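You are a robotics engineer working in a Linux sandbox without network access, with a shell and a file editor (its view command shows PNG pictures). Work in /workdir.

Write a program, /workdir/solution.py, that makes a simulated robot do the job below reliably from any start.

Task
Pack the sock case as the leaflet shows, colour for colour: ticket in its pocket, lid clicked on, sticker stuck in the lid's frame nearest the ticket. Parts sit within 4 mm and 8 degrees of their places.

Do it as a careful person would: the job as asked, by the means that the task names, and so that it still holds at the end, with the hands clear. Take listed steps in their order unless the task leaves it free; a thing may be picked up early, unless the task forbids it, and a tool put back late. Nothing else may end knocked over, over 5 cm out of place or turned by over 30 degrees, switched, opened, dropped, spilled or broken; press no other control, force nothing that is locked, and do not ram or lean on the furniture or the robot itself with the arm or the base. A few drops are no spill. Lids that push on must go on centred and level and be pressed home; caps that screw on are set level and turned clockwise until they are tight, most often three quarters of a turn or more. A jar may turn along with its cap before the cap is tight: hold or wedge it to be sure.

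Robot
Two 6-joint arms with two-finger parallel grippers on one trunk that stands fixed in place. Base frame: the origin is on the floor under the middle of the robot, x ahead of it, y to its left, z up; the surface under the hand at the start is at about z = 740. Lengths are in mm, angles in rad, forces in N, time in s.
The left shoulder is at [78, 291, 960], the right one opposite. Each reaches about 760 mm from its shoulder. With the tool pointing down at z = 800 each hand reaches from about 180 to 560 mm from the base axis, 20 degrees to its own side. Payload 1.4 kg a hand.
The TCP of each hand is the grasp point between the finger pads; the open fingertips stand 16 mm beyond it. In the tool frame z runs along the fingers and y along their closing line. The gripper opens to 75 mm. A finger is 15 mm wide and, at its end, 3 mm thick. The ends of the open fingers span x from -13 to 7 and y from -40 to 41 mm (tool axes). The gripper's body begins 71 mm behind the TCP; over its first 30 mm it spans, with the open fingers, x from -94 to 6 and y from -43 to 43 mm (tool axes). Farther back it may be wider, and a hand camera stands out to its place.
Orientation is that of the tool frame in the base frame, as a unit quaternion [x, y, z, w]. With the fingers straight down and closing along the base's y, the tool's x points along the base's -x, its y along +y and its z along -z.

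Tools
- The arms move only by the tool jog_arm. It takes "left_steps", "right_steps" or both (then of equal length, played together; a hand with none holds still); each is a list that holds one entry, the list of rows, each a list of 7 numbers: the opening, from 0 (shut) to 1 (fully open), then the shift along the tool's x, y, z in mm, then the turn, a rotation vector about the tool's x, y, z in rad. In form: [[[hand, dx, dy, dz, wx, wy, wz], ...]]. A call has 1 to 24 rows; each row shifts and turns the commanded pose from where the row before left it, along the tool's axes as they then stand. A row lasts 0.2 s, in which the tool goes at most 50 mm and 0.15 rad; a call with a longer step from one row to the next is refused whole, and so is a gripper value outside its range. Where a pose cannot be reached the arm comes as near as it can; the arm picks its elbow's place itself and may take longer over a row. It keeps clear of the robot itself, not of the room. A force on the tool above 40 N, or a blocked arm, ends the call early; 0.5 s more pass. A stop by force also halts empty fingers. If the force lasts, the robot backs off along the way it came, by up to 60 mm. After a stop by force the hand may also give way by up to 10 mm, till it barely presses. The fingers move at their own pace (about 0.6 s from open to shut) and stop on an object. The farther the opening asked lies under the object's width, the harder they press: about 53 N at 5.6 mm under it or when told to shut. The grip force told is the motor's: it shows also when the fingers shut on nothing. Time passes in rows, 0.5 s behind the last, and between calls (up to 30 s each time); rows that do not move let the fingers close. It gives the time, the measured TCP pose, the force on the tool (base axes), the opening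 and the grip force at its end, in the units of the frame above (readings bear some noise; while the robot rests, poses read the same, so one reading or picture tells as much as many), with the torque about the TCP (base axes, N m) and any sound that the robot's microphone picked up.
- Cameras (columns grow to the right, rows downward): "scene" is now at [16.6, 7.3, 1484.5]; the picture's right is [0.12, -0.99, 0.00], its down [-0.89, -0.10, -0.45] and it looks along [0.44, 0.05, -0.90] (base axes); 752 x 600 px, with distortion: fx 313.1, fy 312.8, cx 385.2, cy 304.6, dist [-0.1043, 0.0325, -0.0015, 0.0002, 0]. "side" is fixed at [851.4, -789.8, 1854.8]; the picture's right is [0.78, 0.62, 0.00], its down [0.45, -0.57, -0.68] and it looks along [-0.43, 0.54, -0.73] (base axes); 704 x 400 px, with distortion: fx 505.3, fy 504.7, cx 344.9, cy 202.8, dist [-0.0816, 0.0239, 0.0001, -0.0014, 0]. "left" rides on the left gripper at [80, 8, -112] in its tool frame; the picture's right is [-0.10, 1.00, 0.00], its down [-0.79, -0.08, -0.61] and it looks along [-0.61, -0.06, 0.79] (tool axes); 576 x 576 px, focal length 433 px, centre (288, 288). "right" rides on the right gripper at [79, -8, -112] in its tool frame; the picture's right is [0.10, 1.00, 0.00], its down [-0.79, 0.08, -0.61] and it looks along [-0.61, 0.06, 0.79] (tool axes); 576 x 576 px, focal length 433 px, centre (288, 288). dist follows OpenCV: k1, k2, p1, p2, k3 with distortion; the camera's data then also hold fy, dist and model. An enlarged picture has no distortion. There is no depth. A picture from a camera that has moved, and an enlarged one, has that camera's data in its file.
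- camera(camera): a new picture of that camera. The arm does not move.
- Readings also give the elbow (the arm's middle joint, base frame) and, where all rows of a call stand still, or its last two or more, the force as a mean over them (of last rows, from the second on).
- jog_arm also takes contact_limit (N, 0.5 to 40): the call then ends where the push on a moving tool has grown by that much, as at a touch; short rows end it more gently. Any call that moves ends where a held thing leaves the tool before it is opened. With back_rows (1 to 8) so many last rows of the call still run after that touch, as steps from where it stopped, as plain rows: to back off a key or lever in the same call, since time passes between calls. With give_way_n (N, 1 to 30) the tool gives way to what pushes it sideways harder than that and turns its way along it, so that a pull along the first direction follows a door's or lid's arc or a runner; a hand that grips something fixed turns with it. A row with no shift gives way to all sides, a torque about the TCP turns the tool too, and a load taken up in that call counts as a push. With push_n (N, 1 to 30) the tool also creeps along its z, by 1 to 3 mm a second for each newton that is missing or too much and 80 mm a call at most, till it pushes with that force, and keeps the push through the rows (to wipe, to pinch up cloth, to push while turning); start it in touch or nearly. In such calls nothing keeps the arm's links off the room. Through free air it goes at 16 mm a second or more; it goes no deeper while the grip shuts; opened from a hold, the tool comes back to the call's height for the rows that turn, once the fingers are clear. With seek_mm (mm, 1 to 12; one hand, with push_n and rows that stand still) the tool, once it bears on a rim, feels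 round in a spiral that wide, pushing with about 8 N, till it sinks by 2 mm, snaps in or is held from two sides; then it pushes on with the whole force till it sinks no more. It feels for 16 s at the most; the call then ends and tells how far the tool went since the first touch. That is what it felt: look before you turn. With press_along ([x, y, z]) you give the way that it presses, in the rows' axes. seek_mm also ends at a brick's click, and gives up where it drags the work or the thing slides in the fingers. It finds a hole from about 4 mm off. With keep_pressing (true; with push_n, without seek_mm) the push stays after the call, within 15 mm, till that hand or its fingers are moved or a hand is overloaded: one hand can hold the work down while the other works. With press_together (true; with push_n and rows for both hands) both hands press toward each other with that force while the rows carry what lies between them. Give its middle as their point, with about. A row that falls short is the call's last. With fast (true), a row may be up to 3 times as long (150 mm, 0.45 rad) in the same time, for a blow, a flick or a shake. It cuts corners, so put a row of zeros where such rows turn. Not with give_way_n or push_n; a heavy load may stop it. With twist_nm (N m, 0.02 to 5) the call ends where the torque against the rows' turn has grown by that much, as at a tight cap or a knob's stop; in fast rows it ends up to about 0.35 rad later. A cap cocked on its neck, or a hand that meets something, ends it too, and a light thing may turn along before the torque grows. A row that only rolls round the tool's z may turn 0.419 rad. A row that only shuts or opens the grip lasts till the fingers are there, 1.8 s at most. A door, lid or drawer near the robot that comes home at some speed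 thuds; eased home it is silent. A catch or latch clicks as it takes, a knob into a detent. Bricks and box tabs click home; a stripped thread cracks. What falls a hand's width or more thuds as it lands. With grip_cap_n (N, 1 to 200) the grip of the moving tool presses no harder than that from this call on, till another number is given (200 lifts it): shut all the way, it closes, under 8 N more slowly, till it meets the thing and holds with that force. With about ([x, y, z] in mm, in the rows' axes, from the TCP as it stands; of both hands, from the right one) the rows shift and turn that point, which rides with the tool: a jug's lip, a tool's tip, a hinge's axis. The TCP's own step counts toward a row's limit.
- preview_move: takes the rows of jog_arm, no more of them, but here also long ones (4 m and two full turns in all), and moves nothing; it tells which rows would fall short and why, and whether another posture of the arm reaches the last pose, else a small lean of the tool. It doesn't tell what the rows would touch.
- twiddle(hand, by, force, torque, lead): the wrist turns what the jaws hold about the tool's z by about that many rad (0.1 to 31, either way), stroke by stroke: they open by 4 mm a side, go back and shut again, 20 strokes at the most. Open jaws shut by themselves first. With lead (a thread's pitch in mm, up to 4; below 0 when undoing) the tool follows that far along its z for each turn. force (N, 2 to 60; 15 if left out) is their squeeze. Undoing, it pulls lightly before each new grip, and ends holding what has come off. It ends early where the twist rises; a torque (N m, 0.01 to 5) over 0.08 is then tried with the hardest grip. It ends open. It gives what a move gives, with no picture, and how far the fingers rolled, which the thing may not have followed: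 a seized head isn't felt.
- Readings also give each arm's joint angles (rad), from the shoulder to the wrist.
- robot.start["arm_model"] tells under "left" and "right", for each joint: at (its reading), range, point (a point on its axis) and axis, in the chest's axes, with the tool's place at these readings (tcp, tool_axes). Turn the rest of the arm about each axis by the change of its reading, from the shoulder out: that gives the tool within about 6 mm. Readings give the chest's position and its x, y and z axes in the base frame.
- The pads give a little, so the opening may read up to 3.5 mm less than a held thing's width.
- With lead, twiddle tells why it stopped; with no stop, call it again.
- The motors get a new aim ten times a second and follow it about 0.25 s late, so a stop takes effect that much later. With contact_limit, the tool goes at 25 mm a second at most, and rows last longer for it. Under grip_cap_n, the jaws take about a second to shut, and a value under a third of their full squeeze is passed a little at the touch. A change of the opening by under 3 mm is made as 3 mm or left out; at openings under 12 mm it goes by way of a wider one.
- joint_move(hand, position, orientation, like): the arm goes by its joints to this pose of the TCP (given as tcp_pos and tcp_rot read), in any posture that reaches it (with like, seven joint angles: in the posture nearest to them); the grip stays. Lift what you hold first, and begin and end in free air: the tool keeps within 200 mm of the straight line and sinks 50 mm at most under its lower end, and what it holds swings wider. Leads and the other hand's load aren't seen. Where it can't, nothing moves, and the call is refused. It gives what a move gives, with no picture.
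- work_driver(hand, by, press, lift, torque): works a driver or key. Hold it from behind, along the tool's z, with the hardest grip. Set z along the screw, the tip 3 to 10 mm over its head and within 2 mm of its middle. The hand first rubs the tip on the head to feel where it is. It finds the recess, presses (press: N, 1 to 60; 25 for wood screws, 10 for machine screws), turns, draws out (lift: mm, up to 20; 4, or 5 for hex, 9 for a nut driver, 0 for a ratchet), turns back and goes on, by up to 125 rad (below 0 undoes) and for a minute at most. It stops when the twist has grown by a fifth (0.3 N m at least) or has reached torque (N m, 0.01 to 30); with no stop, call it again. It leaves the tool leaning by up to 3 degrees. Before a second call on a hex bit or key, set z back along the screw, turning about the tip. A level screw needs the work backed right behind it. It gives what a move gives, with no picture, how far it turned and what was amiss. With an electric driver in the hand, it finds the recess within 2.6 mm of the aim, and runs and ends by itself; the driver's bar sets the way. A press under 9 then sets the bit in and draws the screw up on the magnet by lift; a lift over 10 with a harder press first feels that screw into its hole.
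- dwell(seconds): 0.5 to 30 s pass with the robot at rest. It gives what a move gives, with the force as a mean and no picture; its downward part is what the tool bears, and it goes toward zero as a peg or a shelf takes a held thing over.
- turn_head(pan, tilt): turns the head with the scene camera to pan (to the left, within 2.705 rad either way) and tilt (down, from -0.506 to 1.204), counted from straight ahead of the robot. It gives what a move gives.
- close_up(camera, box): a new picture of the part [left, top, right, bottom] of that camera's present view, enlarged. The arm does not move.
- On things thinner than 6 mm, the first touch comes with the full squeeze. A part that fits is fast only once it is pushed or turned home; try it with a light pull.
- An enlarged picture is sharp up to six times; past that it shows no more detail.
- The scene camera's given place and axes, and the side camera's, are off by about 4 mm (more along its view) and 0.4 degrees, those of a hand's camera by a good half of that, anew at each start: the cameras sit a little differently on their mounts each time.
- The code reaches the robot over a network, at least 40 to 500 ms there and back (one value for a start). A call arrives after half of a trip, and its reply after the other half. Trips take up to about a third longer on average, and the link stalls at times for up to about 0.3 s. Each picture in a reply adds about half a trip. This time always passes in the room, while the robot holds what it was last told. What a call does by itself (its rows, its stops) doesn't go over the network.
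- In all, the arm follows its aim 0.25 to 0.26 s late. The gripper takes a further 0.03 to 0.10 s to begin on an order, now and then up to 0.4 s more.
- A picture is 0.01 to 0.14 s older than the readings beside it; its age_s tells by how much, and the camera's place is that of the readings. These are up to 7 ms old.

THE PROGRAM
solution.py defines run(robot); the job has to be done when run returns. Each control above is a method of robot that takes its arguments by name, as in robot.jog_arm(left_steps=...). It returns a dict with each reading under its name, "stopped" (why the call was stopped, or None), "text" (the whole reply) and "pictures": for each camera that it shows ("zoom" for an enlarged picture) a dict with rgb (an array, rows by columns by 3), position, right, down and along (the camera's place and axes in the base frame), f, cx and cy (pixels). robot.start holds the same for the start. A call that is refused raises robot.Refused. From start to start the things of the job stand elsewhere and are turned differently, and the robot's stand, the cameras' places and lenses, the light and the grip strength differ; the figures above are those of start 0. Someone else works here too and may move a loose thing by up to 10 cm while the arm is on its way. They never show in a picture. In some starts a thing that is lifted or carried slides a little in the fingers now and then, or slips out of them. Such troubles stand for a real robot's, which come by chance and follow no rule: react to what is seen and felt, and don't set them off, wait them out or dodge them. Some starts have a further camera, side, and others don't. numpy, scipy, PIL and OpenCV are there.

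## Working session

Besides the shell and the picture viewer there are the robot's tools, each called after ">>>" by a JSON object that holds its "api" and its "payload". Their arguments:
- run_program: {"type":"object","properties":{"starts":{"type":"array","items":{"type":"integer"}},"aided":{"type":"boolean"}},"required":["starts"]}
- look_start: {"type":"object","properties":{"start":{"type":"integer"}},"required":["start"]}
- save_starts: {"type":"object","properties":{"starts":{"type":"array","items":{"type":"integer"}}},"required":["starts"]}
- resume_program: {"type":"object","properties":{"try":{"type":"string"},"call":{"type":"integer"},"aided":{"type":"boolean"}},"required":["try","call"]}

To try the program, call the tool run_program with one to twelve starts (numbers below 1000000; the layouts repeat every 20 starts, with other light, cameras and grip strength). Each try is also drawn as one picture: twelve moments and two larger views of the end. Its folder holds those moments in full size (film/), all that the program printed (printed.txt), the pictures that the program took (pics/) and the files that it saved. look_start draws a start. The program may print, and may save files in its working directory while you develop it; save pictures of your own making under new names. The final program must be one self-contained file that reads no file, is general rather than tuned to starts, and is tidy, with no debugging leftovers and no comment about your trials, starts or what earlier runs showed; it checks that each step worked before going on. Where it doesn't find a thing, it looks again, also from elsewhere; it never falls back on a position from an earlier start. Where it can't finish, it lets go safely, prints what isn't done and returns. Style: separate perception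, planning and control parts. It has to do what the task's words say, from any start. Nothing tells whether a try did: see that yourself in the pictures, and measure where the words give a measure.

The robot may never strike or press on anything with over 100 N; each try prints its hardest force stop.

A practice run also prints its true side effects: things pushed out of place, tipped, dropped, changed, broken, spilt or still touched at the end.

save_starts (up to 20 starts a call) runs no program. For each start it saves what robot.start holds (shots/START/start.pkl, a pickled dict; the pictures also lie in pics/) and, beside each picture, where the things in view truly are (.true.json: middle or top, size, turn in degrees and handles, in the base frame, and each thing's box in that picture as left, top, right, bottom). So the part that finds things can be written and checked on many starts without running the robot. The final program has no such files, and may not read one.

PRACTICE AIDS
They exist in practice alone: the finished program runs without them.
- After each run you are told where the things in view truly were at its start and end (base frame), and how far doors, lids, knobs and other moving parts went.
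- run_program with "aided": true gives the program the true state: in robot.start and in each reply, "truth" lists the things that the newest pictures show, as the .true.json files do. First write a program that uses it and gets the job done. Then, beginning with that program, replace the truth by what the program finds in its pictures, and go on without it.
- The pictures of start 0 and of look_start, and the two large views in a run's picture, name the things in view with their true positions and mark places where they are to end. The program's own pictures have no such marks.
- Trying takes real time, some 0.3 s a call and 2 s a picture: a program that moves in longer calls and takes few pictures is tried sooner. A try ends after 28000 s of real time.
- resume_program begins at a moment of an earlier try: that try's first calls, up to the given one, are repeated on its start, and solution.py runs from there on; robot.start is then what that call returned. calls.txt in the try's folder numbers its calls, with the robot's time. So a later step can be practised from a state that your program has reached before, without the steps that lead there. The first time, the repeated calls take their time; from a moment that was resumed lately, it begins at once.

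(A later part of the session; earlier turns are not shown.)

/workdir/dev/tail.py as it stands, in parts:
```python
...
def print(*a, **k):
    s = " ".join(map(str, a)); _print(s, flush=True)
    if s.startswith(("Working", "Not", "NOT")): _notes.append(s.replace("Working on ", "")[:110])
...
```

```bash
cd /workdir && cat src/h_control.py; ls runs/051_start123 | head -80; grep -n "== 21" -A60 runs/051_start123/printed.txt | cut -c1-200
```

```text
# =============================================================================================
# Control
# =============================================================================================


class Trouble(Exception):
    """A step didn't go as it should."""


def reading(reply, side):
    return pose(Rotation.from_quat(reply[side + "_tcp_rot"]).as_matrix(), reply[side + "_tcp_pos"])


class Trail:
    """How far each joint stays behind its command: a bias that goes with posture, and friction."""

    FRICTION = np.array([5.5, 22.0, 14.0, 13.0, 12.0, 12.0]) * 1e-3

    def __init__(self):
        self.x = np.c_[np.zeros(6), self.FRICTION]
        self.cov = np.tile(np.diag([0.008, 0.002]) ** 2, (6, 1, 1))

    def expected(self, way):
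        return self.x[:, 0] + way * self.x[:, 1]

    def learn(self, way, trail, sliding, travelled):
        """One step of a Kalman filter, for the joints that were sliding their way."""
        self.cov[:, 0, 0] += 0.002 ** 2 + 0.012 ** 2 * travelled
        H = np.c_[np.ones(6), way]
        PH = np.einsum("nij,nj->ni", self.cov, H)
        gain = PH * (sliding / ((H * PH).sum(1) + 0.002 ** 2))[:, None]
        self.x += gain * (trail - self.expected(way))[:, None]
        self.cov -= gain[:, :, None] * PH[:, None]
        self.x = np.clip(self.x, [-0.045, 0.003], np.c_[np.full(6, 0.045), 1.6 * self.FRICTION])


class Arm:
    """One arm, moved in true poses; its joints' friction and play are met by commanding past each aim.

    motors holds the joints' readings, q the angles of the links, which lag them by the play.
    """

    STIFFNESS = np.array([55.0, 55.0, 55.0, 11.0, 11.0, 10.0]) * 1e3
    PLAY = np.array([2.9, 1.3, 0.5, 0.8, 2.7, 1.0]) * 1e-3
    FULL_GAP = 75.0

    def __init__(self, robot, side):
        self.robot, self.side = robot, side
        self.kinematics = Kinematics(robot.start["arm_model"][side])
        self.calibration = Calibration(self.kinematics)
        self.command = reading(robot.start, side)
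        self.given_mount = inverse(self.command) @ View(robot.start["pictures"][side]).T
        self.mount = self.given_mount
        self.opening, self.white = 1.0, None
        self.trail, self.failures, self.clicks = Trail(), [], 0
        self.way, self.q = np.zeros(6), self.kinematics.solve(self.command)
        self.note(robot.start)

    def turn_to(self, T):
        self.motors = self.kinematics.solve(T)
        self.q = np.clip(self.q, self.motors - self.PLAY, self.motors + self.PLAY)

    def note(self, reply):
        self.turn_to(reading(reply, self.side))
        self.elbow = reply[self.side + "_joint angles"][3]
        self.gap = reply[self.side + "_finger_gap"]
        self.force = np.array(reply[self.side + "_ft_force"])
        self.text = reply.get("text", "")
        sounds = self.text.partition("heard:")[2].split("\n")[0]
        self.clicks += "snap" in sounds or "click" in sounds
        self.time = reply["time_s"]  #D
        Arm.truth = reply.get("truth")  #D

    def holds(self):
        return self.opening == 0

    @property
    def pose(self):
        return self.calibration.hand(self.q)

    def rough_room(self, poses):
        return self.kinematics.room(self.kinematics.solve(poses) - self.calibration.offsets)

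    def room(self, poses):
        """How far the joints stay from their limits at these poses."""
        return np.minimum(self.rough_room(poses), self.kinematics.room(self.calibration.joints(poses)))

    def look(self):
        """A picture from the hand's camera, posed where that truly is, the gripper masked."""
        view = View(self.robot.camera(camera=self.side)["pictures"][self.side], self.white)
        self.turn_to(view.reported @ inverse(self.given_mount))
        view.T = (self.pose @ self.mount @ inverse(self.given_mount)
                  @ inverse(self.kinematics.forward(self.motors)) @ view.reported)
        cover_gripper(view, self.pose, self.gap)
        return view

    def doubt(self, point):
        """Square root of the covariance of the error with which a thing at this point is seen."""
        return 1.3 * carry(point - self.pose[:3, 3]) @ self.calibration.doubt(self.q)

    def jog(self, rows, **options):
        reply = self.robot.jog_arm(**{self.side + "_steps": [rows]}, **options)
        self.note(reply)
        for line in self.text.split("\n"):  #D
            if not line.startswith(("left_", "right_", "left joints", "right joints", "time_s", "chest", "head", "stops so far")): print("   !", line[:300])  #D
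        return reply

    def send(self, aims, gap=None, **options):
        """Commands these joint angles in turn, as rows; the fingers go evenly to the gap."""
        limits, rows = self.kinematics.limits, []
        first, last = self.opening, self.opening if gap is None else gap / self.FULL_GAP
        for k, q in enumerate(aims):
            self.opening = first + (last - first) * min((k + 1) / max(len(aims) - 2, 1), 1)
            aim = self.kinematics.forward(np.clip(q, limits[:, 0] + 0.02, limits[:, 1] - 0.02))
            twist = difference(self.command, aim)
            count = int(max(np.linalg.norm(twist[:3]) / 48, np.linalg.norm(twist[3:]) / 0.145)) + 1
            for _ in range(count):
                axes = self.command[:3, :3].T / count
                rows.append([self.opening, *(axes @ twist[:3]).tolist(), *(axes @ twist[3:]).tolist()])
                self.command = displaced(self.command, twist / count)
        for first in range(0, len(rows), 24):
            stopped = self.jog(rows[first:first + 24], **options)["stopped"]
            if stopped:
                self.rest()
                raise Trouble(f"the {self.side} arm was stopped: {stopped}")
            if "out of reach" in self.text:
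                self.fall_short(aims[-1], first + 24 < len(rows))

    def fall_short(self, aim, midway):
        """The robot has kept the hand from its command; a few millimetres don't matter."""
        self.command = self.kinematics.forward(self.motors + self.trail.expected(self.way))
        if midway or np.linalg.norm((self.kinematics.forward(aim) - self.command)[:3, 3]) > 9:
            self.failures.append(self.calibration.hand(aim))
            raise Trouble(f"the {self.side} arm can't reach there")

    def press(self, limit, point=(0, 0, 0)):
        """Presses straight down, harder and harder, till something clicks or the force is reached."""
        start, clicks = self.motors, self.clicks
        slack = start + self.trail.expected(0)
        bend = -self.kinematics.jacobian(start, point)[2] / self.STIFFNESS
        for force in np.arange(6.0, 2 * limit, 3.0):
            self.send([slack + bend * (force - 1.5), slack + bend * force])
            print("   press", force, self.force, xyt(inverse(self.calibration.hand(start)) @ self.pose))  #D
            if self.clicks > clicks or np.linalg.norm(self.force) > limit:
                break
        self.way = np.zeros(6)
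        self.send([slack + bend * force * share for share in (0.7, 0.4, 0.2, 0, 0)])

    def drag(self, T, lift, within=2.0):
        """Slides a light load to under a pose, a little lifted so that the hand doesn't lean on it.

        The pull is level, and grows while the load stays behind.
        """
        start = raised(self.pose, lift)
        twist, pull = difference(start, T) * (1, 1, 0, 0, 0, 1), np.zeros(6)
        count = int(np.linalg.norm(twist[:2]) / 4) + 1
        self.move(start, step=2, free=False)
        for k in range(1, count + 10):
            aim = displaced(start, twist * min(k / count, 1))
            self.move(aim, free=False, bend=pull @ self.kinematics.jacobian(self.q) / self.STIFFNESS)
            lag = difference(self.pose, aim)
            print("   drag", np.round(lag * (1, 1, 1, 57, 57, 57), 1), np.round(pull, 1), self.force)  #D
            if k >= count and np.linalg.norm(lag * (1, 1, 0, 0, 0, 80)) < within:
                break
            pull += np.clip(lag, -7, 7) * (0.15, 0.15, 0, 0, 0, 4000)
        self.relax()
        self.move(raised(self.pose, start[2, 3] - lift - self.pose[2, 3]), step=2, free=False)

    def relax(self):
        """Stays where it is and stops pressing on what it touches."""
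        self.way = np.zeros(6)
        self.send([self.motors + self.trail.expected(0)] * 2)

    def restate(self, q):
        """In free air, commands these joint angles outright, whatever the command had come to."""
        self.command = self.kinematics.forward(q)
        self.note(self.robot.joint_move(
            hand=self.side, position=self.command[:3, 3].tolist(), like=self.kinematics.readings(q),
            orientation=Rotation.from_matrix(self.command[:3, :3]).as_quat().tolist()))

    def inward(self, T):
        return unit((self.kinematics.base - T[:3, 3]) * (1, 1, 0))

    def come_free(self):
        """Takes the hand a little up and toward the middle of its reach."""
        T = self.kinematics.forward(self.motors)
        self.rest()
        way = self.inward(T) * np.sign(np.pi / 2 - self.motors[2])
        self.restate(self.kinematics.solve(pose(p=25 * way + 20 * Z) @ T))

    def rest(self):
        """Takes the pose that the arm has come to as its command."""
        self.command, self.way = self.kinematics.forward(self.motors), np.zeros(6)

    def follow(self, path, free=True, bend=0.0, **options):
        """Follows joint angles, bend beyond them; in free air it learns how far the joints trail."""
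        if min(self.kinematics.room(np.array(path))) < min(0.0, self.kinematics.room(self.q)) - 0.06:
            self.failures.append(self.calibration.hand(path[-1]))
            raise Trouble(f"the {self.side} arm can't reach there")
        last, run, aims = self.q.copy(), np.zeros(6), []
        for q in path:
            step = np.where(np.abs(q - last) > 0.0015, q - last, 0)
            run = np.where(step * self.way < 0, 0, run) + np.abs(step)
            self.way = np.where(step != 0, np.sign(step), self.way)
            last += step
            aims.append(q + bend + self.way * self.PLAY + self.trail.expected(self.way))
        travelled = np.abs(path[-1] - self.q).max()
        self.send(aims + aims[-1:] * 3, **options)
        self.q = np.where(run > 0.015, self.motors - self.way * self.PLAY, self.q)
        if free:
            trail = self.kinematics.solve(self.command) - self.motors
            if np.abs(trail).max() > 0.09 or self.elbow < self.kinematics.BEND:
                print("   ASTRAY", np.round(trail * 1e3), xyt(self.command), self.text.replace("\n", " | "))  #D
                self.failures.append(self.calibration.hand(path[-1]))
                self.come_free()
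                raise Trouble(f"the {self.side} arm didn't get where it was sent")
            self.trail.learn(self.way, trail, run > 0.015, travelled)

    def line(self, start, end, step):
        twist = difference(start, end)
        count = int(max(np.linalg.norm(twist[:3]) / step, np.linalg.norm(twist[3:]) * 250 / step)) + 1
        return [self.calibration.joints(displaced(start, twist * (k + 1) / count)) for k in range(count)]

    def move(self, *poses, step=20.0, **options):
        """Moves the hand in straight lines through these poses."""
        path = []
        for start, end in zip((self.pose,) + poses, poses):
            path += path[-1:] + self.line(start, end, step)
        self.follow(path, **options)

    def rise(self, height):
        """Takes the hand straight up out of a narrow place, and sees that it gets there."""
        T = raised(self.pose, height)
        self.move(T, step=10, free=False)
        self.settle(T, (5, 5, 9, 4, 4, 4), tries=3)

    def travel(self, T, height):
        """Takes the hand up to a height, round to over the pose and down to it."""
        (over_start, start), (over_end, end) = (self.aloft(P, max(height, P[2, 3])) for P in (self.pose, T))
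        qa, qb = self.calibration.joints(start), self.calibration.joints(end)
        count = int(max(np.linalg.norm(difference(start, end)[:3]) / 30, np.abs(qb - qa).max() / 0.11)) + 1
        path = self.line(self.pose, over_start, 20.0) + self.line(over_start, start, 15.0)
        for share in np.r_[1:count, count - np.array([0.55, 0.3, 0.17, 0.08, 0])] / count:
            q = qa + (qb - qa) * share
            P = self.calibration.hand(q)
            floor = start[2, 3] + (end[2, 3] - start[2, 3]) * share
            path.append(q if P[2, 3] >= floor else self.calibration.joints(self.highest(P, floor)))
        self.follow(path + self.line(end, over_end, 12.0) + self.line(over_end, T, 20.0))

    def carry(self, T, height):
        """Like travel, but in straight lines and with its last attitude from the top of the lift on."""
        here = self.pose
        up = max(height, here[2, 3])
        over_end, end = self.aloft(T, max(height, T[2, 3]))
        self.move(self.highest(here, up), self.aloft(pose(T[:3, :3], here[:3, 3]), up)[1], end, over_end, T, step=14)

    def aloft(self, T, height):
        """The way from T to a height: straight up, and on toward the shoulder where the reach ends."""
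        over = self.highest(T, height)
        poses = np.array([pose(p=self.inward(T) * nearer + Z * (height - T[2, 3])) @ T
                          for nearer in range(0, 121, 8)])
        fits = np.flatnonzero(self.room(poses) > 0.06)
        return over, poses[fits[0]] if len(fits) else over

    def highest(self, T, height):
        """The pose straight over T that comes nearest to the height."""
        poses = np.array([raised(T, up) for up in np.linspace(0, height - T[2, 3], 20)])
        fits = self.room(poses) > min(0.06, self.room(T) - 0.001)
        return poses[np.flatnonzero(np.cumprod(fits))[-1]]

    def farthest(self, T, beyond):
        """The pose that lies as far out as the arm reaches, but at most that far beyond T."""
        poses = np.array([pose(p=self.inward(T) * nearer) @ T for nearer in range(-beyond, 12)])
        fits = self.kinematics.spare_reach(self.calibration.joints(poses)) > 1
        return poses[fits.argmax()] if fits.any() else T

    def settle(self, T, within, point=(0, 0, 0), axes=np.eye(4), tries=10):
        """Creeps to a pose till a point of the hand is within (mm, degrees; along axes) of its aim."""
        weight = np.kron(np.eye(2), axes[:3, :3].T) / (np.array(within) * np.repeat((1, DEG), 3))[:, None]
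        at = pose(p=point)
        trace = []  #D
        for attempt in range(tries + 1):
            error = weight @ difference(self.pose @ at, T @ at)
            trace.append((np.round(error * within, 1), np.round(1e3 * (self.kinematics.solve(self.command) - self.motors)), self.force))  #D
            if np.abs(error).max() < 1 or attempt == tries:
                if attempt >= 6: [print("        ", *t) for t in trace]  #D
                print("     settle", attempt, np.round(error * within, 1))  #D
                return np.abs(error).max() < 1
            J = weight @ self.kinematics.jacobian(self.q, point)
            active = np.ones(6, bool)
            for _ in range(2):
                A = J * active
                step = np.linalg.solve(A.T @ A + np.eye(6) / 0.012 ** 2, A.T @ error)
                active &= (step * self.way > 0) | (np.abs(step) > 0.0012)
            self.way = np.where(active, np.sign(step), self.way)
            before = self.motors
            step = active * (self.q + 0.85 * step + self.way * self.PLAY - before)
            resting = np.clip(self.kinematics.solve(self.command) - before,
                              self.trail.expected(-0.8), self.trail.expected(0.8))
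            aim = before + step + np.where(active, self.trail.expected(self.way), resting)
            self.send([aim] * 3)
            stuck = self.way * (self.motors - before) < 0.3 * np.abs(step) - 0.0005
            self.trail.learn(self.way, aim - self.motors + 0.002 * stuck * self.way, active, 0)

    def grip(self, gap, force=200.0):
        self.opening = min(gap / self.FULL_GAP, 1.0)
        self.jog([[self.opening, 0, 0, 0, 0, 0, 0]] * 3, grip_cap_n=force)


class SceneCamera:
    """Close-ups from the head's camera, posed where that truly is."""

    def __init__(self, robot):
        self.robot = robot
        self.whole = View(robot.start["pictures"]["scene"])
        self.correction, self.white = np.eye(4), None

    def look(self, T, half, height=60.0):
        """A close-up of the box that stands on the pose."""
        corners = apply(inverse(self.correction) @ T,
                        lattice((-half[0], 0, half[0]), (-half[1], 0, half[1]), (0, height)))
        uv = np.clip(self.whole.project(corners), 0, self.whole.size)
        box = np.r_[uv.min(0), uv.max(0)].tolist()
        view = View(self.robot.close_up(camera="scene", box=box)["pictures"]["zoom"], self.white)
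        view.T = self.correction @ view.reported
        return view


calls.txt
d001_case.pkl
d001_case.png
d002_rack.pkl
d002_rack.png
d003_lid.pkl
d003_lid.png
d004_sticker's block.pkl
d004_sticker's block.png
d005_cal.pkl
d005_cal.png
d006_cal.pkl
d006_cal.png
d007_cal.pkl
d007_cal.png
d008_cal.pkl
d008_cal.png
d009_cal.pkl
d009_cal.png
d010_cal.pkl
d010_cal.png
d011_cal.pkl
d011_cal.png
d012_cal.pkl
d012_cal.png
d013_case.pkl
d013_case.png
d014_rack.pkl
d014_rack.png
d015_rack.pkl
d015_rack.png
d016_racked.pkl
d016_racked.png
d017_held.pkl
d017_held.png
d018_case.pkl
d018_case.png
d019_pivot.pkl
d019_pivot.png
d020_case.pkl
d020_case.png
d021_pivot.pkl
d021_pivot.png
d022_case.pkl
d022_case.png
d023_pivot.pkl
d023_pivot.png
d024_case.pkl
d024_case.png
d025_seated.pkl
d025_seated.png
d026_case.pkl
d026_case.png
d027_rack.pkl
d027_rack.png
d028_rack.pkl
d028_rack.png
d029_racked.pkl
d029_racked.png
d030_held.pkl
d030_held.png
d031_case.pkl
d031_case.png
d032_pivot.pkl
d032_pivot.png
d033_case.pkl
d033_case.png
d034_pivot.pkl
d034_pivot.png
d035_case.pkl
d035_case.png
d036_pivot.pkl
d036_pivot.png
d037_case.pkl
d037_case.png
d038_seated.pkl
d038_seated.png
d039_case.pkl
d039_case.png
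d040_rack.pkl
567:== 21 the sticker stuck in its frame 1520.5
568-  find lid [458.8  -7.6 789.2   0.    0.   -0.3] 0.92
569-  find sticker's block [281.2 -37.5 749.    0.    0.    0.1] 0.76
570-  sticker [-17.2  37.9  50.5   0.    0.   -0.1]
571-   sight sticker 1.0 86 [-2.7  0.1  3.6 -0.2 -0.3  0.3]
572-     settle 2 [ 0.2 -0.3  0.3  0.1  0.3  0.4]
573-   gap 0.8 [-1.3 -3.  -0.5  0.8 -0.1  0.5]
574-   sight lid 0.62 89 [-3.  -0.3  1.2 -0.3  0.2  0.1]
575-   sticker off 0.32 24 [-2.7  1.1  0.   0.   0.  -7. ] [ 1.6 -4.6 24.7 30.  -0.4  0.1]
576-Working on the sticker stuck in its frame: the sticker isn't seen in the hand
577-  find case [457.2  -5.9 749.    0.    0.   -0.2] 0.62
578-  find case [457.2  -7.3 749.    0.    0.   -0.2] 0.62
579-  find case [457.3  -7.3 749.    0.    0.   -0.2] 0.62
580-  find case [457.2  -5.9 749.    0.    0.   -0.2] 0.62
581-   sight lid 0.75 77 [-3.2 -1.1  1.1 -0.3  0.1  0. ]
582-   sticker off 0.25 19 [-1.8 -6.2  0.  -0.   0.  -0.1] [ 0.7 -4.2 24.1 30.  -0.2 -0. ]
583-Working on the sticker stuck in its frame: the sticker isn't seen in the hand
584-  find lid [458.8  -7.6 789.2   0.    0.   -0.3] 0.93
585-  find sticker's block [281.1 -37.1 749.    0.    0.    0.2] 0.79
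586-  sticker [-7.1 21.5 50.5  0.   0.  -0.1]
587-   sight sticker 0.53 44 [ -3.  -11.9   3.2  -0.6  -0.1  -0.3]
588-         [ 0.4 -5.1  1.2 -0.1 -0.2 -0.1] [ -9.  18. -17. -17. -13.  -7.] [-4.2  4.2  1.6]
589-         [ 0.3 -4.5  1.5 -0.2 -0.  -0.2] [-12.  20. -16. -24.  -3.  -8.] [-2.8  5.1  2.5]
590-         [ 0.1 -4.1  1.7 -0.4 -0.3 -0.2] [-17.  17. -18. -34.  21.  -8.] [-3.4  6.7  3.9]
591-         [-0.2 -3.8  1.8 -0.7 -0.6 -0.2] [-21.  13. -13. -49.  27. -12.] [-2.4  7.7  3.8]
592-         [ 0.2 -3.7  1.8 -0.7 -0.6 -0.1] [-25.  11. -20. -49.  31. -14.] [-1.6  6.4  1.6]
593-         [ 2.6 -1.5  1.4 -0.7 -0.6  0.3] [-20.  10. -23. -54.  36. -12.] [-4.4  8.7  1.1]
594-         [ 2.4 -1.3  1.1 -0.7 -0.6  0.3] [ -3.   8. -23. -60.  34. -13.] [-6.6  6.8  0.3]
595-         [ 2.2 -1.1  1.3 -0.7 -0.6  0.3] [ -0.   7. -25. -63.  32. -13.] [-4.6  5.7  1.5]
596-         [ 2.2 -1.1  1.3 -0.7 -0.7  0.3] [  1.   7. -27. -62.  32. -13.] [-5.3  5.   0.1]
597-         [ 2.1 -1.6  1.3 -0.8 -0.7  0.2] [  0.   8. -30. -64.  32. -13.] [-6.7  6.   0.9]
598-         [ 1.9 -1.4  1.1 -0.8 -0.7  0.2] [  1.   8. -33. -63.  32. -13.] [-5.4  4.6 -0.3]
599-     settle 10 [ 1.9 -1.4  1.1 -0.8 -0.7  0.2]
600-   gap 0.0 [ -6.8 -14.6  -1.1   2.8  -0.9   1.1]
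601-   sight lid 0.64 104 [-2.5 -0.5  1.1 -0.3  0.4 -0. ]
602-   sticker off 0.2 15 [ 0.  -0.5  0.   0.   0.   0.2] [ 6.1 -9.  31.  28.9 -1.2  0.1]
603-Working on the sticker stuck in its frame: the sticker isn't seen in the hand
604-  find case [457.3  -7.3 749.    0.    0.   -0.2] 0.61
605-  find case [457.3  -7.3 749.    0.    0.   -0.2] 0.64
606-  find case [457.2  -7.3 749.    0.    0.   -0.2] 0.63
607-  find case [457.3  -7.3 749.    0.    0.   -0.2] 0.62
608-   sight lid 0.69 69 [-2.8 -0.6  1.9 -0.4 -0.1  0.2]
609-   sticker off 0.26 20 [-0.6 -4.7  0.  -0.   0.   0.3] [ 1.3 -5.8 23.9 30.1 -0.7 -0.1]
610-Working on the sticker stuck in its frame: the sticker isn't seen in the hand
611-  find lid [458.8  -7.6 789.2   0.    0.   -0.3] 0.93
612-  find sticker's block [281.6 -45.3 749.    0.    0.   -0.1] 0.8
613-  sticker [-7.3 24.1 50.5  0.   0.   0.1]
614-   sight sticker 0.35 28 [-1.3  4.4 -0.2  0.1  0.1 -0. ]
615-     settle 3 [-0.5  0.   0.5  0.5  0.6 -0. ]
616-   gap 0.0 [ 0.6  0.9  1.   0.1 -0.   0. ]
617-   sight lid 0.65 91 [-2.9 -0.4  1.3 -0.3  0.2 -0. ]
618-   sticker off 0.25 19 [-1.2 -5.9  0.   0.   0.  -0.1] [ 2.1 -4.6 23.6 30.  -0.1  0.1]
619-Working on the sticker stuck in its frame: the sticker isn't seen in the hand
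620-  find case [457.2  -7.3 749.    0.    0.   -0.2] 0.63
621-  find case [457.2  -5.8 749.    0.    0.   -0.2] 0.63
622-  find case [457.3  -7.3 749.    0.    0.   -0.2] 0.61
623-  find case [457.3  -7.3 749.    0.    0.   -0.2] 0.61
624-   sight lid 0.76 88 [-3.1 -1.   1.  -0.3  0.3 -0.1]
625-   sticker off 0.25 19 [-0.4 -5.9  0.   0.  -0.  -0. ] [ 0.3 -4.6 23.7 30.2 -0.3 -0. ]
626-Working on the sticker stuck in its frame: the sticker isn't seen in the hand
627-  find lid [458.8  -7.6 789.2   0.    0.   -0.3] 0.94
```

```bash
cd /workdir && for d in runs/04[3-9]_* runs/05*_*; do if [ -f $d/printed.txt ]; then awk -v d=$d '/^== 21/{f=1} f&&/gap /{printf "%s %s\n", d, $0} f&&/sticker off/{ if(!s){print "      ", $0; s=1}} f&&/sight sticker/{s=0}' $d/printed.txt; fi; done | cut -c1-150 | head -90; ls runs/*/d*stheld.pkl | wc -l; ls runs/051_start123/*stheld.png
```

```text
runs/043_start101    gap 0.5 [ 0.4 -1.3  1.2  0.3  0.2  0.3]
          sticker off 0.67 50 [ 1.4  0.3  0.  -0.  -0.  -2.6] [-0.1 -4.6 24.8 30.4  0.  -0. ]
runs/043_start103    gap 0.7 [-0.1  0.1  0.8  0.3  0.3  0.3]
          sticker off 0.59 44 [ 0.4  0.9  0.  -0.   0.  -2.7] [-0.5 -3.4 23.2 30.2  0.1  0. ]
runs/043_start109    gap 0.3 [-0.7 -1.5 -3.   0.1 -0.5  0.4]
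          sticker off 0.59 45 [-2.5 -3.4  0.  -0.  -0.  -1.6] [ 2.6 -5.  27.7 29.8 -0.6  0.4]
runs/043_start111    gap 0.2 [-0.   0.4  0.8 -0.   0.   0.1]
          sticker off 0.66 49 [ 1.8  3.4  0.  -0.  -0.  -4.3] [-0.8 -4.5 23.6 30.1 -0.1  0.2]
runs/043_start113    gap 0.4 [ 0.6 -0.4  1.   0.   0.2 -0.1]
          sticker off 0.66 49 [ 0.   0.9  0.  -0.   0.  -2.4] [ 2.4 -3.9 25.7 30.1 -1.2  0.4]
runs/043_start116    gap 0.3 [-1.2  1.1 -0.3  0.3 -0.1  0.2]
          sticker off 0.63 47 [-0.7 -0.7  0.  -0.  -0.  -2.1] [ 0.5 -5.3 24.3 29.8 -0.2  0.1]
runs/043_start117    gap 0.4 [-2.3  1.   0.8  0.1 -0.1 -0.3]
          sticker off 0.75 56 [-1.4  1.1  0.  -0.  -0.  -2.4] [ 0.  -4.4 24.3 30.1 -0.2 -0.1]
runs/043_start119    gap 0.2 [-1.4  0.4  0.3 -0.2 -0.3  0.3]
          sticker off 0.47 35 [-0.4 -0.7  0.  -0.  -0.  -3.1] [ 0.9 -4.9 23.8 30.2  0.1 -0. ]
runs/051_start121    gap 0.4 [-0.4  0.1  0.1  0.   0.  -0.2]
          sticker off 0.71 53 [-1.2 -1.3  0.  -0.   0.  -2.6] [-2.5 -4.4 24.  30.   0.1 -0.2]
runs/051_start123    gap 0.8 [-1.3 -3.  -0.5  0.8 -0.1  0.5]
          sticker off 0.32 24 [-2.7  1.1  0.   0.   0.  -7. ] [ 1.6 -4.6 24.7 30.  -0.4  0.1]
runs/051_start123    gap 0.0 [ -6.8 -14.6  -1.1   2.8  -0.9   1.1]
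          sticker off 0.2 15 [ 0.  -0.5  0.   0.   0.   0.2] [ 6.1 -9.  31.  28.9 -1.2  0.1]
runs/051_start123    gap 0.0 [ 0.6  0.9  1.   0.1 -0.   0. ]
          sticker off 0.25 19 [-1.2 -5.9  0.   0.   0.  -0.1] [ 2.1 -4.6 23.6 30.  -0.1  0.1]
runs/051_start123    gap 0.5 [-0.9 -3.1  0.2  0.1 -0.2  0.2]
          sticker off 0.26 20 [ 0.1 -5.3  0.  -0.   0.   0.2] [ 1.  -5.1 23.6 29.9 -0.3 -0.2]
runs/051_start123    gap 0.0 [-2.9 -0.5 -0.1  0.1 -0.2  0.1]
          sticker off 0.22 17 [-3.9 -3.8  0.  -0.   0.   0.1] [ 4.3 -6.3 27.3 29.9 -0.4 -0. ]
runs/051_start124    gap 0.4 [-1.1  0.4  0.1 -0.3 -0.3  0.2]
          sticker off 0.67 50 [-0.7  0.1  0.  -0.   0.  -2.8] [ 1.7 -4.9 24.2 30.1 -0.1  0.3]
runs/051_start125    gap 0.4 [ 0.6  1.  -0.1 -0.   0.1  0.1]
          sticker off 0.65 48 [ 0.3  0.5  0.  -0.  -0.  -2.7] [ 1.6 -5.1 24.6 30.1 -0.2  0. ]
runs/051_start127    gap 0.4 [ 3.8  0.4  1.8 -0.1  0.4 -0.1]
          sticker off 0.64 48 [ 4.9  1.2  0.  -0.  -0.  -2.4] [-1.3 -5.6 23.9 30.2  0.1 -0.2]
runs/051_start129    gap 0.4 [-0.6  0.1 -2.7  0.1 -0.1  0.1]
          sticker off 0.7 51 [-0.8  3.9  0.   0.  -0.  -3.3] [-0.5 -3.4 21.9 30.3  0.3  0. ]
runs/051_start133    gap 0.2 [ 0.9  0.5 -0.2  0.3  0.1 -0. ]
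          sticker off 0.75 56 [ 0.9 -1.   0.  -0.   0.  -2.4] [ 0.2 -5.4 23.7 30.2 -0.2  0.1]
runs/051_start178    gap 0.3 [-1.   0.2 -0.4 -0.1 -0.  -0. ]
          sticker off 0.57 43 [-0.5 -1.2  0.  -0.   0.  -3. ] [ 0.6 -4.7 22.8 30.  -0.   0.2]
181
runs/051_start123/d177_stheld.png
runs/051_start123/d183_stheld.png
runs/051_start123/d188_stheld.png
runs/051_start123/d194_stheld.png
runs/051_start123/d199_stheld.png
runs/051_start123/d205_stheld.png
runs/051_start123/d210_stheld.png
runs/051_start123/d211_stheld.png
runs/051_start123/d216_stheld.png
runs/051_start123/d217_stheld.png
runs/051_start123/d222_stheld.png
runs/051_start123/d228_stheld.png
```

```bash
cd /workdir && cat dev/lib.py dev/mont.py dev/ends.py dev/prep.py dev/build.sh; grep -n "def scooping" -A14 src/g_planning.py; grep -n "PAPER_WIDTHS\|STICKER_GAP" src/*.py
```

```text
import glob,pickle,time,sys
exec(''.join(open(f).read() for f in sorted(glob.glob('/workdir/src/*.py'))))
from data import *
np.set_printoptions(suppress=True,precision=2,linewidth=170)
def overlay(view,shape,T,k=1,im=None):
    im=cv2.resize(view.rgb,None,fx=k,fy=k,interpolation=cv2.INTER_CUBIC) if im is None else im
    P,uv,n=project_edges(view,shape.seen_from(view,T),T); ok=view.shows(uv)
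    off=edge_offsets(view.feature(shape.feature),uv,n,3,shape.contrast)
    for u,o,s in zip(uv,off,ok):
        if np.abs(u).max()<3000: cv2.circle(im,(int((u[0]*k-.5)*16),int((u[1]*k-.5)*16)),20,(0,0,255) if not s else (0,255,0) if abs(o)<1 else (255,0,0),-1,cv2.LINE_AA,4)
    return im
def xyt(T): return np.r_[T[:3,3],np.degrees(rotvec(T[:3,:3]))]
CAL=pickle.load(open('/workdir/dev/cal.pkl','rb'))
def sview(k,name,sc=None):
    v=View((sc or get(k)[2])[name]); v.T=CAL[k]['C']@v.T; return v
def planim(v,T,x0,x1,y0,y1,z,res=.25,gamma=.7,grid=10):
    xs=np.arange(x1,x0,-res)-res/2; ys=np.arange(y1,y0,-res)-res/2
    P=np.stack([*np.meshgrid(xs,ys,indexing='ij'),np.full((len(xs),len(ys)),z)],-1)
    im=(255*(v.sample(v.rgb,apply(T,P))/255.)**gamma).astype(np.uint8)
    for x in np.arange(np.ceil(x0/grid)*grid,x1,grid):
        r=int((x1-x)/res); cv2.line(im,(0,r),(8,r),(0,255,255)); cv2.putText(im,'%d'%x,(9,r+4),0,.35,(0,255,255))
        for y in np.arange(np.ceil(y0/grid)*grid,y1,grid): cv2.circle(im,(int((y1-y)/res),r),1,(0,255,255),-1)
    for y in np.arange(np.ceil(y0/grid/2)*grid*2,y1,grid*2): cv2.putText(im,'%d'%y,(int((y1-y)/res)-10,10),0,.35,(0,255,255))
    return im
LAYOUT={0:(0,0),3:(0,0),5:(0,0),7:(0,0),16:(0,0),19:(0,0),4:(0,50),10:(0,50),6:(0,-50),2:(0,-100),8:(0,-100),9:(0,-100),1:(100,100),13:(100,100),18:(100,100),11:(-50,100),12:(-50,100),14:(-50,100),15:(-50,-100),17:(-50,50)}
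class FakeRobot:
    def __init__(s,start): s.start=start
def arms_of(k):
    r=FakeRobot(get(k)[0]); out=[]
    for side in ('left','right'):
        a=Arm(r,side); c=CAL[k][side]; a.calibration.x,a.calibration.root=c[0],c[1]; out.append(a)
    return out
def load(pattern):
    f=sorted(glob.glob('/workdir/runs/'+pattern+'*.pkl'))[0]; d,Ts=pickle.load(open(f,'rb'))
    v=View.__new__(View); v.__dict__=d; return v,Ts[0]
def bench_of(run,i):
    folder='/workdir/runs/'+run
    b=Bench(FakeRobot(pickle.load(open(folder+'/start.pkl','rb'))))
    arms,state,b.scene.correction,slots,_=pickle.load(open(folder+'/state%02d.pkl'%i,'rb'))
    for arm,(a,c,t) in zip(b.arms,arms):
        arm.__dict__.update(a); arm.calibration.__dict__.update(c); arm.trail.__dict__.update(t)
    b.__dict__.update(state); b.racked=[c for c in b.racked if c.slot in slots]
    return b
import sys,cv2,numpy as np,glob
def mont(ims,cols,h=None):
    h=h or ims[0].shape[0]
    ims=[cv2.resize(i,(int(i.shape[1]*h/i.shape[0]),h),interpolation=cv2.INTER_AREA if h<i.shape[0] else cv2.INTER_CUBIC) for i in ims]
    R=[np.hstack(ims[i:i+cols]) for i in range(0,len(ims),cols)]; w=max(r.shape[1] for r in R)
    return np.vstack([np.pad(r,((0,0),(0,w-r.shape[1]),(0,0))) for r in R])
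if __name__=='__main__':
    d,cols,h=sys.argv[1],int(sys.argv[2]),int(sys.argv[3]); ims=[]
    d=glob.glob(f'/workdir/runs/{d}*')[0]
    for n in sys.argv[4:]:
        f=(glob.glob(f'{d}/pics/{int(n):03d}_*.png') if n.isdigit() else glob.glob(f'{d}/{n}'))[0]; im=cv2.imread(f); cv2.putText(im,n,(4,18),0,.6,(0,255,255),2); ims.append(im)
    cv2.imwrite('/workdir/view/a.png',mont(ims,cols,h))
import sys,glob,json,cv2,numpy as np
sys.path.insert(0,'/workdir'); sys.path.insert(0,'/workdir/dev')
import importlib.util
spec=importlib.util.spec_from_file_location('S','/workdir/dev/final_v1.py'); S=importlib.util.module_from_spec(spec); spec.loader.exec_module(S)
from mont import mont
ims=[]
for d in sorted(sum([glob.glob(f'/workdir/runs/{r}_*') for r in sys.argv[1:]],[])):
    f=sorted(glob.glob(d+'/pics/*zoom.png'),key=lambda f:int(f.split('/')[-1].split('_')[0]))[-1]
    j=json.load(open(f[:-3]+'json')); j=j.get('camera',j) if isinstance(j.get('camera'),dict) else j
    im=cv2.imread(f); j['rgb']=im[...,::-1].copy(); v=S.View(j)
    ray=v.T[:3,:3]@np.r_[(v.size/2-v.centre)/v.f,1]; p=v.eye+ray*(S.MAT+S.LID_SEAT+30-v.eye[2])/ray[2]
    lid=S.locate(v,S.LID,S.level(p[0],p[1],S.MAT+S.LID_SEAT),S.spread(10,10,yaw=8),draws=20000,keep=6,first=18)
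    frame=lid.T@S.shift(-S.FRAME_X,0,S.LID_TOP); st=S.locate(v,S.STUCK_STICKER,frame,S.spread(4,4,yaw=4)); off=S.inverse(frame)@st.T
    pr=open(d+'/printed.txt').read().strip().split('\n')
    print(d.split('/')[-1],'lid %.2f'%lid.share,'sticker %.2f off'%st.share,off[:2,3].round(1),'%.1f deg'%(S.heading(off)/S.DEG),'|',[l for l in pr if l.startswith(('The case','Not done'))][:1],len([l for l in pr if l.startswith('Working')]))
    cv2.putText(im,d.split('/')[-1],(4,24),0,.9,(0,255,255),2); ims.append(im)
cv2.imwrite('/workdir/view/a.png',mont(ims,4,400))
"""prep.py RUN:STEP[:only,only] ...   builds a resume solution; prints the call to resume at"""
import sys,glob,json,pickle,os,re,shutil
cfg=[]
for spec in sys.argv[1:]:
    p=spec.split(':'); d=glob.glob('/workdir/runs/'+p[0]+('' if '_' in p[0] else '*'))[0]; i=int(p[1]); only=[int(x) for x in p[2].split(',')] if len(p)>2 else []
    t=pickle.load(open(d+'/state%02d.pkl'%i,'rb'))[-1]
    L=[l.split() for l in open(d+'/calls.txt').read().split('\n') if re.match(r'\d+ [\d.]+ s',l)]
    k=max(j for j,l in enumerate(L) if float(l[1])<=t+0.06)
    print(d,i,t,'call',L[k][0],[' '.join(l) for l in L[k:k+3]]); cfg.append([d,i,only,t])
json.dump(cfg,open('/workdir/dev/resume.json','w'))
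os.system('/workdir/dev/build.sh resume.py')
#!/bin/bash
cd /workdir; if [ "$1" = final ]; then cat src/*.py | grep -v '#D$' | cat -s | python3 -c "
import sys,re; s=sys.stdin.read(); s=re.sub(r'\n+(?=(class |def |# ===.*\n# [A-Z]|# ---.*\n# [A-Z]))','\n\n\n',s); print(s.rstrip())" > solution.py; else cat src/*.py > solution.py; [ -n "$1" ] && cat dev/$1 >> solution.py; cat dev/tail.py >> solution.py; fi; python3 -m py_compile solution.py
python3 /workdir/dev/check.py
199:def scooping(sticker, tilt, y, z, gap):
200-    """The hand, tilted from level, with its lower fingertip at y and z of the sticker's frame."""
201-    sideways = pose(np.array([-X, -Z, -Y]).T)
202-    return sticker @ shift(0, y, z) @ turn(X * tilt) @ sideways @ shift(0, -gap / 2, -16)
203-
204-
205-def hand_obstacles(T):
206-    """The body and the shut fingers of a hand at this pose."""
207-    return [Obstacle(T @ shift(8, 0, -200), (103, 45), 140), Obstacle(T @ shift(-20, 0, -70), (30, 18), 86)]
208-
209-
210-def plan_press(arms, first, last, obstacles):
211-    """The shut fingertips go to two points and those between them, turned alike."""
212-    ways = list(itertools.product(range(0, 360, 15), range(0, 46, 5)))
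213-    picks, places = ([[top_grasp(point, yaw * DEG, pitch * DEG, 0)] for yaw, pitch in ways]
src/g_planning.py:12:CARD_GAP, RIM_GAP, HANDLE_GAP, STICKER_GAP, ROLL_GAPS = 16.0, 20.0, 34.0, 50.0, (68.0, 58.0)
src/g_planning.py:13:DIVIDER_WIDTHS, PAPER_WIDTHS, HANDLE_WIDTHS, ROLL_WIDTHS = (0.45, 4), (-1, 4), (9, 20), (34, 53)
src/l_cards.py:225:    TILT, WIDTHS = 12.0, PAPER_WIDTHS
src/n_lid.py:170:        arm.grip(STICKER_GAP)
src/n_lid.py:171:        arm.travel(hand(48, 22, STICKER_GAP), TRAVEL_HEIGHT + 30)
src/n_lid.py:173:        arm.move(hand(44, 8, STICKER_GAP), hand(31, -14, STICKER_GAP), step=5)
src/n_lid.py:174:        arm.settle(hand(28, -14, STICKER_GAP), (1.2, 1.2, 1.5, 1.5, 1.5, 1.5))
src/n_lid.py:180:        return Load(arm, inverse(scooping(np.eye(4), 0, self.FREE - STICKER_HALF[1], 0, 0)), None, PAPER_WIDTHS)
```

```bash
cd /workdir && ls runs/051_start123/ | grep "d17[0-9].*png\|d18[0-9].*png" | tr '\n' ' '; python3 dev/mont.py 051_start123 4 380 'd175*png' 'd176*png' 'd177*png' 'd182*png' 'd183*png' 'd185*png' 'd186*png' 'd188*png'
```

```text
d170_case.png d171_case.png d172_lid.png d173_lid.png d174_sticker's block.png d175_sticker.png d176_lid.png d177_stheld.png d178_case.png d179_case.png d180_case.png d181_case.png d182_lid.png d183_stheld.png d184_lid.png d185_sticker's block.png d186_sticker.png d187_lid.png d188_stheld.png d189_case.png 
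```

View /workdir/view/a.png

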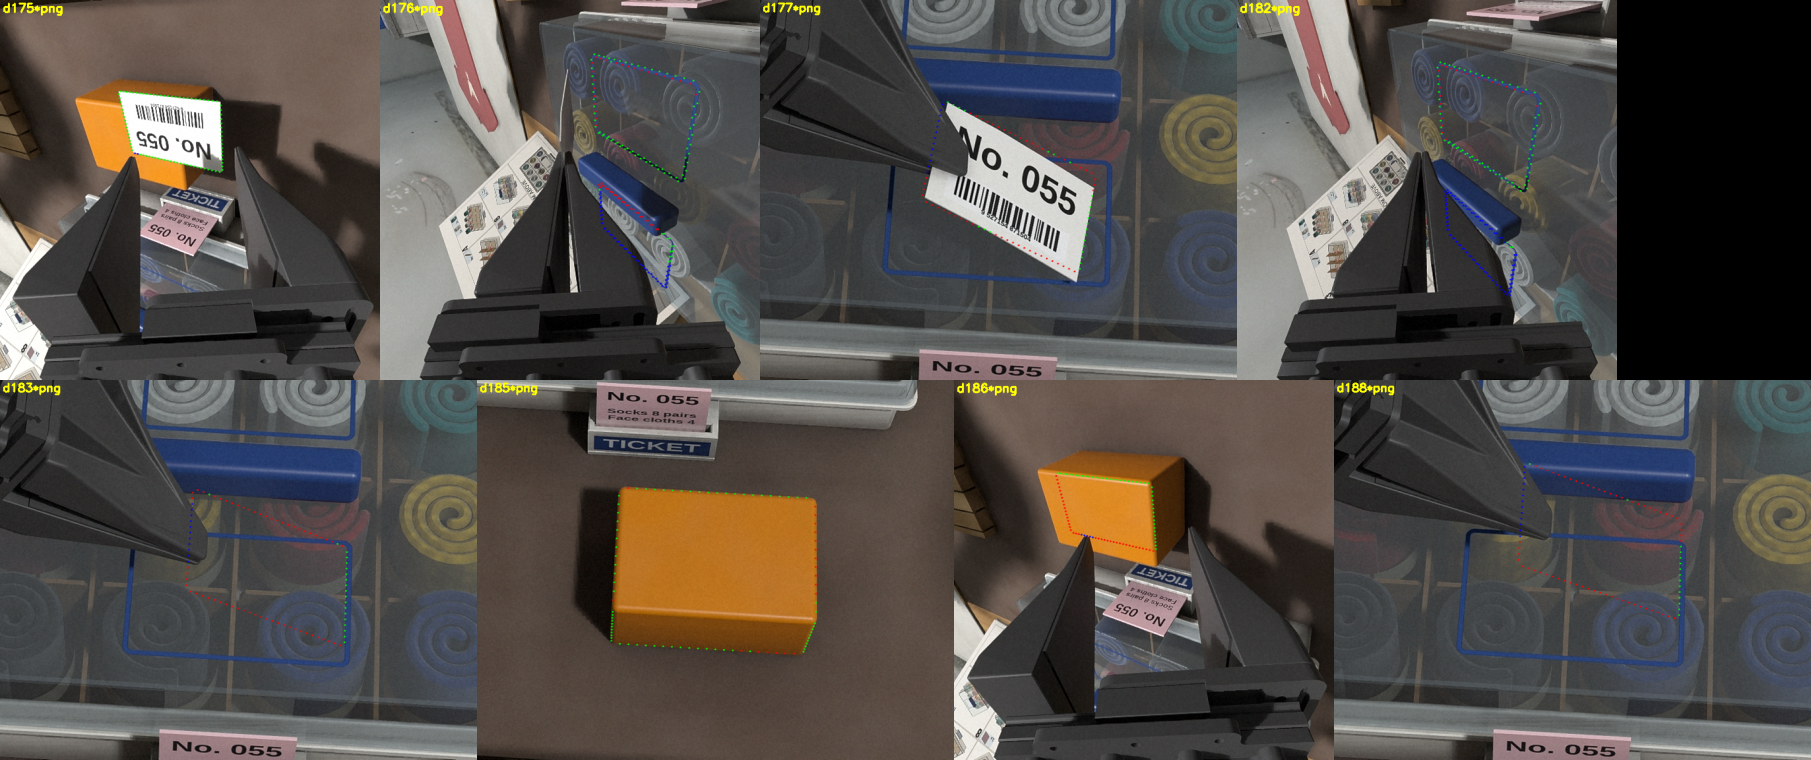

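```bash
cd /workdir && ls runs/051_start123/ | grep -v "^d[0-9]\|^state"; ls runs/051_start123/film; grep -n "" runs/051_start123/calls.txt | awk '$2>1515 && $2<1600' | cut -c1-120; grep -n "!" runs/051_start123/printed.txt | tail -20 | cut -c1-200
```

```text
calls.txt
film
film.png
pics
printed.txt
solution.py
start.pkl
00_0s.png
01_56s.png
02_108s.png
03_180s.png
04_288s.png
05_450s.png
06_704s.png
07_874s.png
08_1080s.png
09_1332s.png
10_1642s.png
11_1930s.png
737:737 1517.6 s jog_arm
738:738 1519.6 s jog_arm
739:739 1520.5 s joint_move
740:740 1520.7 s close_up
741:741 1521.4 s close_up
742:742 1522.7 s close_up
743:743 1523.4 s close_up
744:744 1524.0 s close_up
745:745 1524.8 s close_up
746:746 1525.4 s close_up
747:747 1526.1 s close_up
748:748 1528.3 s jog_arm
749:749 1534.0 s jog_arm
750:750 1536.1 s jog_arm
751:751 1536.3 s camera
752:752 1539.8 s jog_arm
753:753 1541.2 s jog_arm
754:754 1542.6 s jog_arm
755:755 1545.4 s jog_arm
756:756 1552.2 s jog_arm
757:757 1553.5 s jog_arm
758:758 1559.1 s jog_arm
759:759 1563.2 s jog_arm
760:760 1563.5 s camera
761:761 1566.4 s jog_arm
762:762 1566.7 s close_up
763:763 1572.7 s jog_arm
764:764 1574.8 s jog_arm
765:765 1575.8 s joint_move
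766:766 1576.0 s close_up
767:767 1576.7 s close_up
768:768 1578.1 s close_up
769:769 1578.8 s close_up
770:770 1579.5 s close_up
771:771 1585.6 s jog_arm
772:772 1587.3 s jog_arm
773:773 1587.6 s camera
774:774 1590.2 s jog_arm
775:775 1590.4 s close_up
776:776 1592.3 s jog_arm
777:777 1598.0 s jog_arm
778:778 1599.7 s jog_arm
557:   ! heard: snap
```

```bash
cd /workdir && ls runs/051_start123/pics | grep -i "^7[5-8][0-9]_.*png\|^2[0-9][0-9]_.*png" | tr '\n' ' '; python3 dev/mont.py 051_start123 3 560 'film/10_*' 'film/11_*' 'd178*png'
```

```text
202_right.png 210_right.png 217_right.png 222_right.png 231_zoom.png 232_zoom.png 233_zoom.png 234_zoom.png 235_zoom.png 236_zoom.png 237_zoom.png 241_right.png 249_right.png 258_right.png 261_right.png 270_zoom.png 271_zoom.png 272_zoom.png 273_zoom.png 276_left.png 283_left.png 294_zoom.png 757_right.png 765_zoom.png 766_zoom.png 767_zoom.png 771_right.png 778_right.png 779_zoom.png 
```

View /workdir/view/a.png

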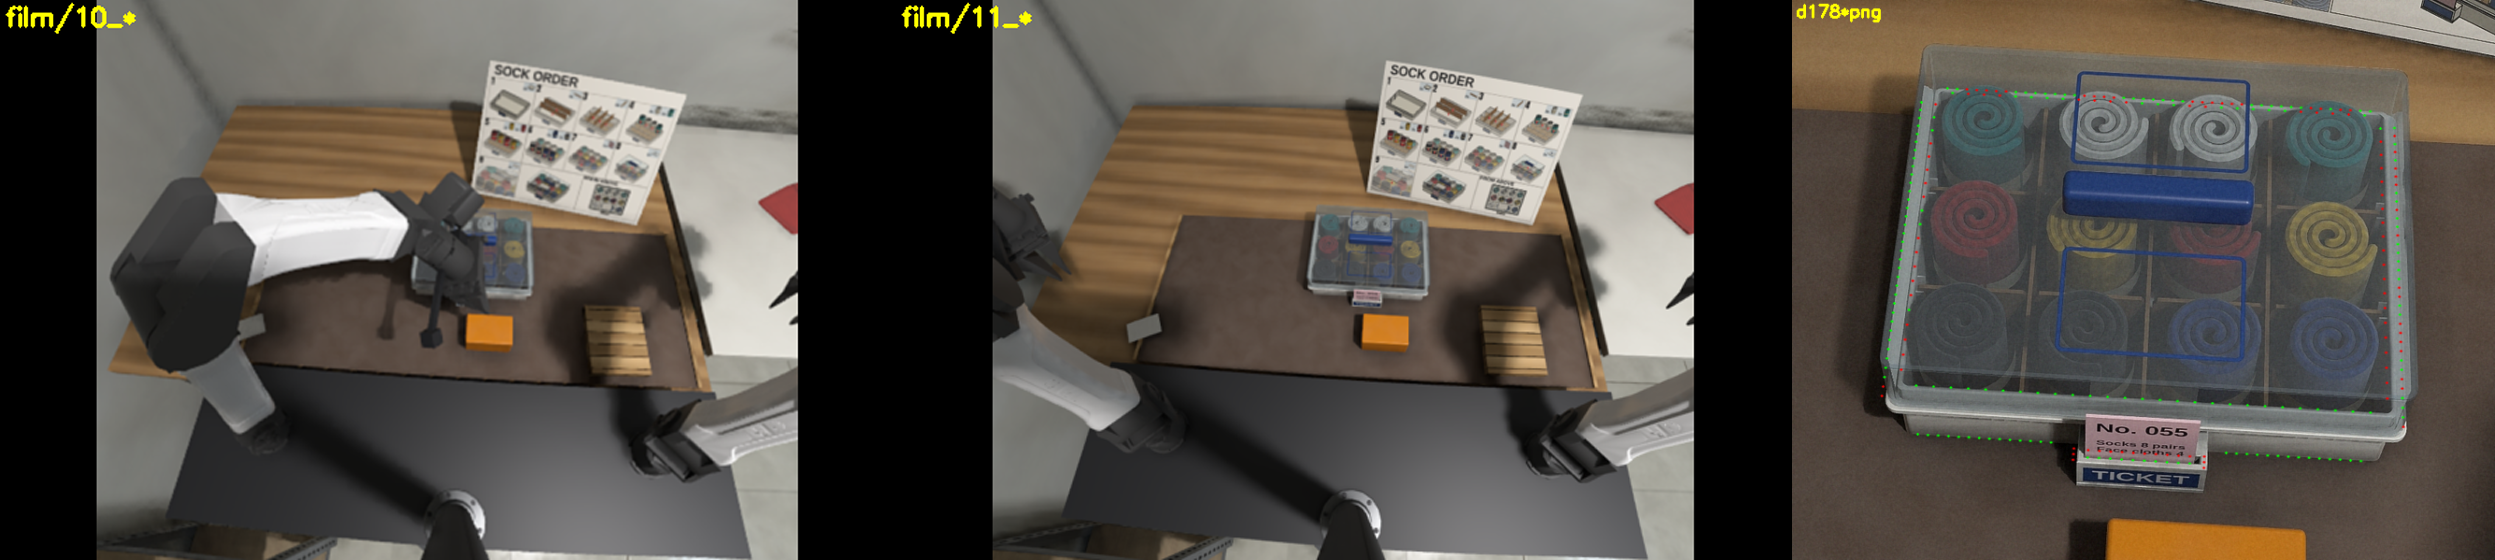

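```bash
cd /workdir && cat dev/resume.py dev/tail.py dev/only.py; python3 dev/prep.py 051_start123:21
```

```text
class Proxy:
    def __init__(s, robot, start): s._r, s.start = robot, start
    def __getattr__(s, k): return getattr(s._r, k)
def run(robot):
    import pickle, json
    folder, first, only, _ = min(json.load(open("/workdir/dev/resume.json")), key=lambda c: abs(c[3] - robot.start.get("time_s", c[3])))
    print("resumed", folder, first, robot.start.get("time_s"))
    bench = Bench(Proxy(robot, pickle.load(open(folder + "/start.pkl", "rb"))))
    arms, state, bench.scene.correction, slots, _ = pickle.load(open(folder + "/state%02d.pkl" % first, "rb"))
    pickle.dump(bench.robot.start, open("start.pkl", "wb"))
    for arm, (a, c, t) in zip(bench.arms, arms):
        arm.__dict__.update(a); arm.calibration.__dict__.update(c); arm.trail.__dict__.update(t)
    bench.__dict__.update(state); bench.racked = [c for c in bench.racked if c.slot in slots]
    steps = leaflet_steps(bench)
    rolls = steps[6]; rolls.drift += state["drift"]; bench.scene.white = state["white"]
    for s, (r, sense, tol) in zip(rolls.cells, state["rolls"]):
        s.sense, s.tolerance = sense, tol
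        if r: s.released = (getattr(bench, r[0]), *r[1:])
    rolls.open = [s for s in rolls.cells if not s.released]
    bench.packed = [s.cell for s in rolls.cells if s.released]
    for index, step in enumerate(steps):
        label = index + 12 * (index > 6)
        if (18 if label == 6 else label) < first or (only and label not in only): continue
        print("==", label, step.name, max(a.time for a in bench.arms))
        if label != 6: keep(bench, rolls, label)
        if not perform(bench, step):
            print("NOT DONE", step.name)
            return

_run, _print, _notes = run, print, []
def print(*a, **k):
    s = " ".join(map(str, a)); _print(s, flush=True)
    if s.startswith(("Working", "Not", "NOT")): _notes.append(s.replace("Working on ", "")[:110])
def run(robot):
    try: _run(robot)
    finally: _print(" " * 2600 + "\n".join(_notes[:12]))
def _run0(robot):
    import pickle
    s=dict(robot.start); st=pickle.load(open('/workdir/shots/18/start.pkl','rb'))
    s['arm_model']=st['arm_model']; s['pictures']={c:robot.camera(camera=c)['pictures'][c] for c in ('left','right','scene')}
    class R:
        start=s
        def __getattr__(self,k): return getattr(robot,k)
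    bench=Bench(R()); steps=leaflet_steps(bench)
    for a in bench.arms: a.restate(a.kinematics.solve(a.command))
    bench.racked=bench.racked[1:]; steps[0].slides=[]
    print(perform(bench,steps[0]))
    steps[1].released=True
    print("== 1",perform(bench,steps[1]))
    print("== 2",perform(bench,steps[2]))
run=_run0
/workdir/runs/051_start123 21 1520.5 call 739 ['739 1520.5 s joint_move', '740 1520.7 s close_up', '741 1521.4 s close_up']
```

```bash
cd /workdir && cat > solution.py <<'E'
import numpy as np
def run(robot):
    def show(tag, r): print(tag, r["time_s"], r["left_finger_gap"], r["left_finger_force"])
    show("start", robot.start)
    robot.camera(camera="left")
    show("dwell", robot.dwell(seconds=3))
    robot.camera(camera="left")
    s = robot.start
    r = robot.joint_move(hand="left", position=s["left_tcp_pos"], orientation=s["left_tcp_rot"], like=s["left_joint angles"])
    show("joint", r); print(r["text"])
    robot.camera(camera="left")
    show("dwell", robot.dwell(seconds=3))
    robot.camera(camera="left")
E
```

```text
(no output)
```

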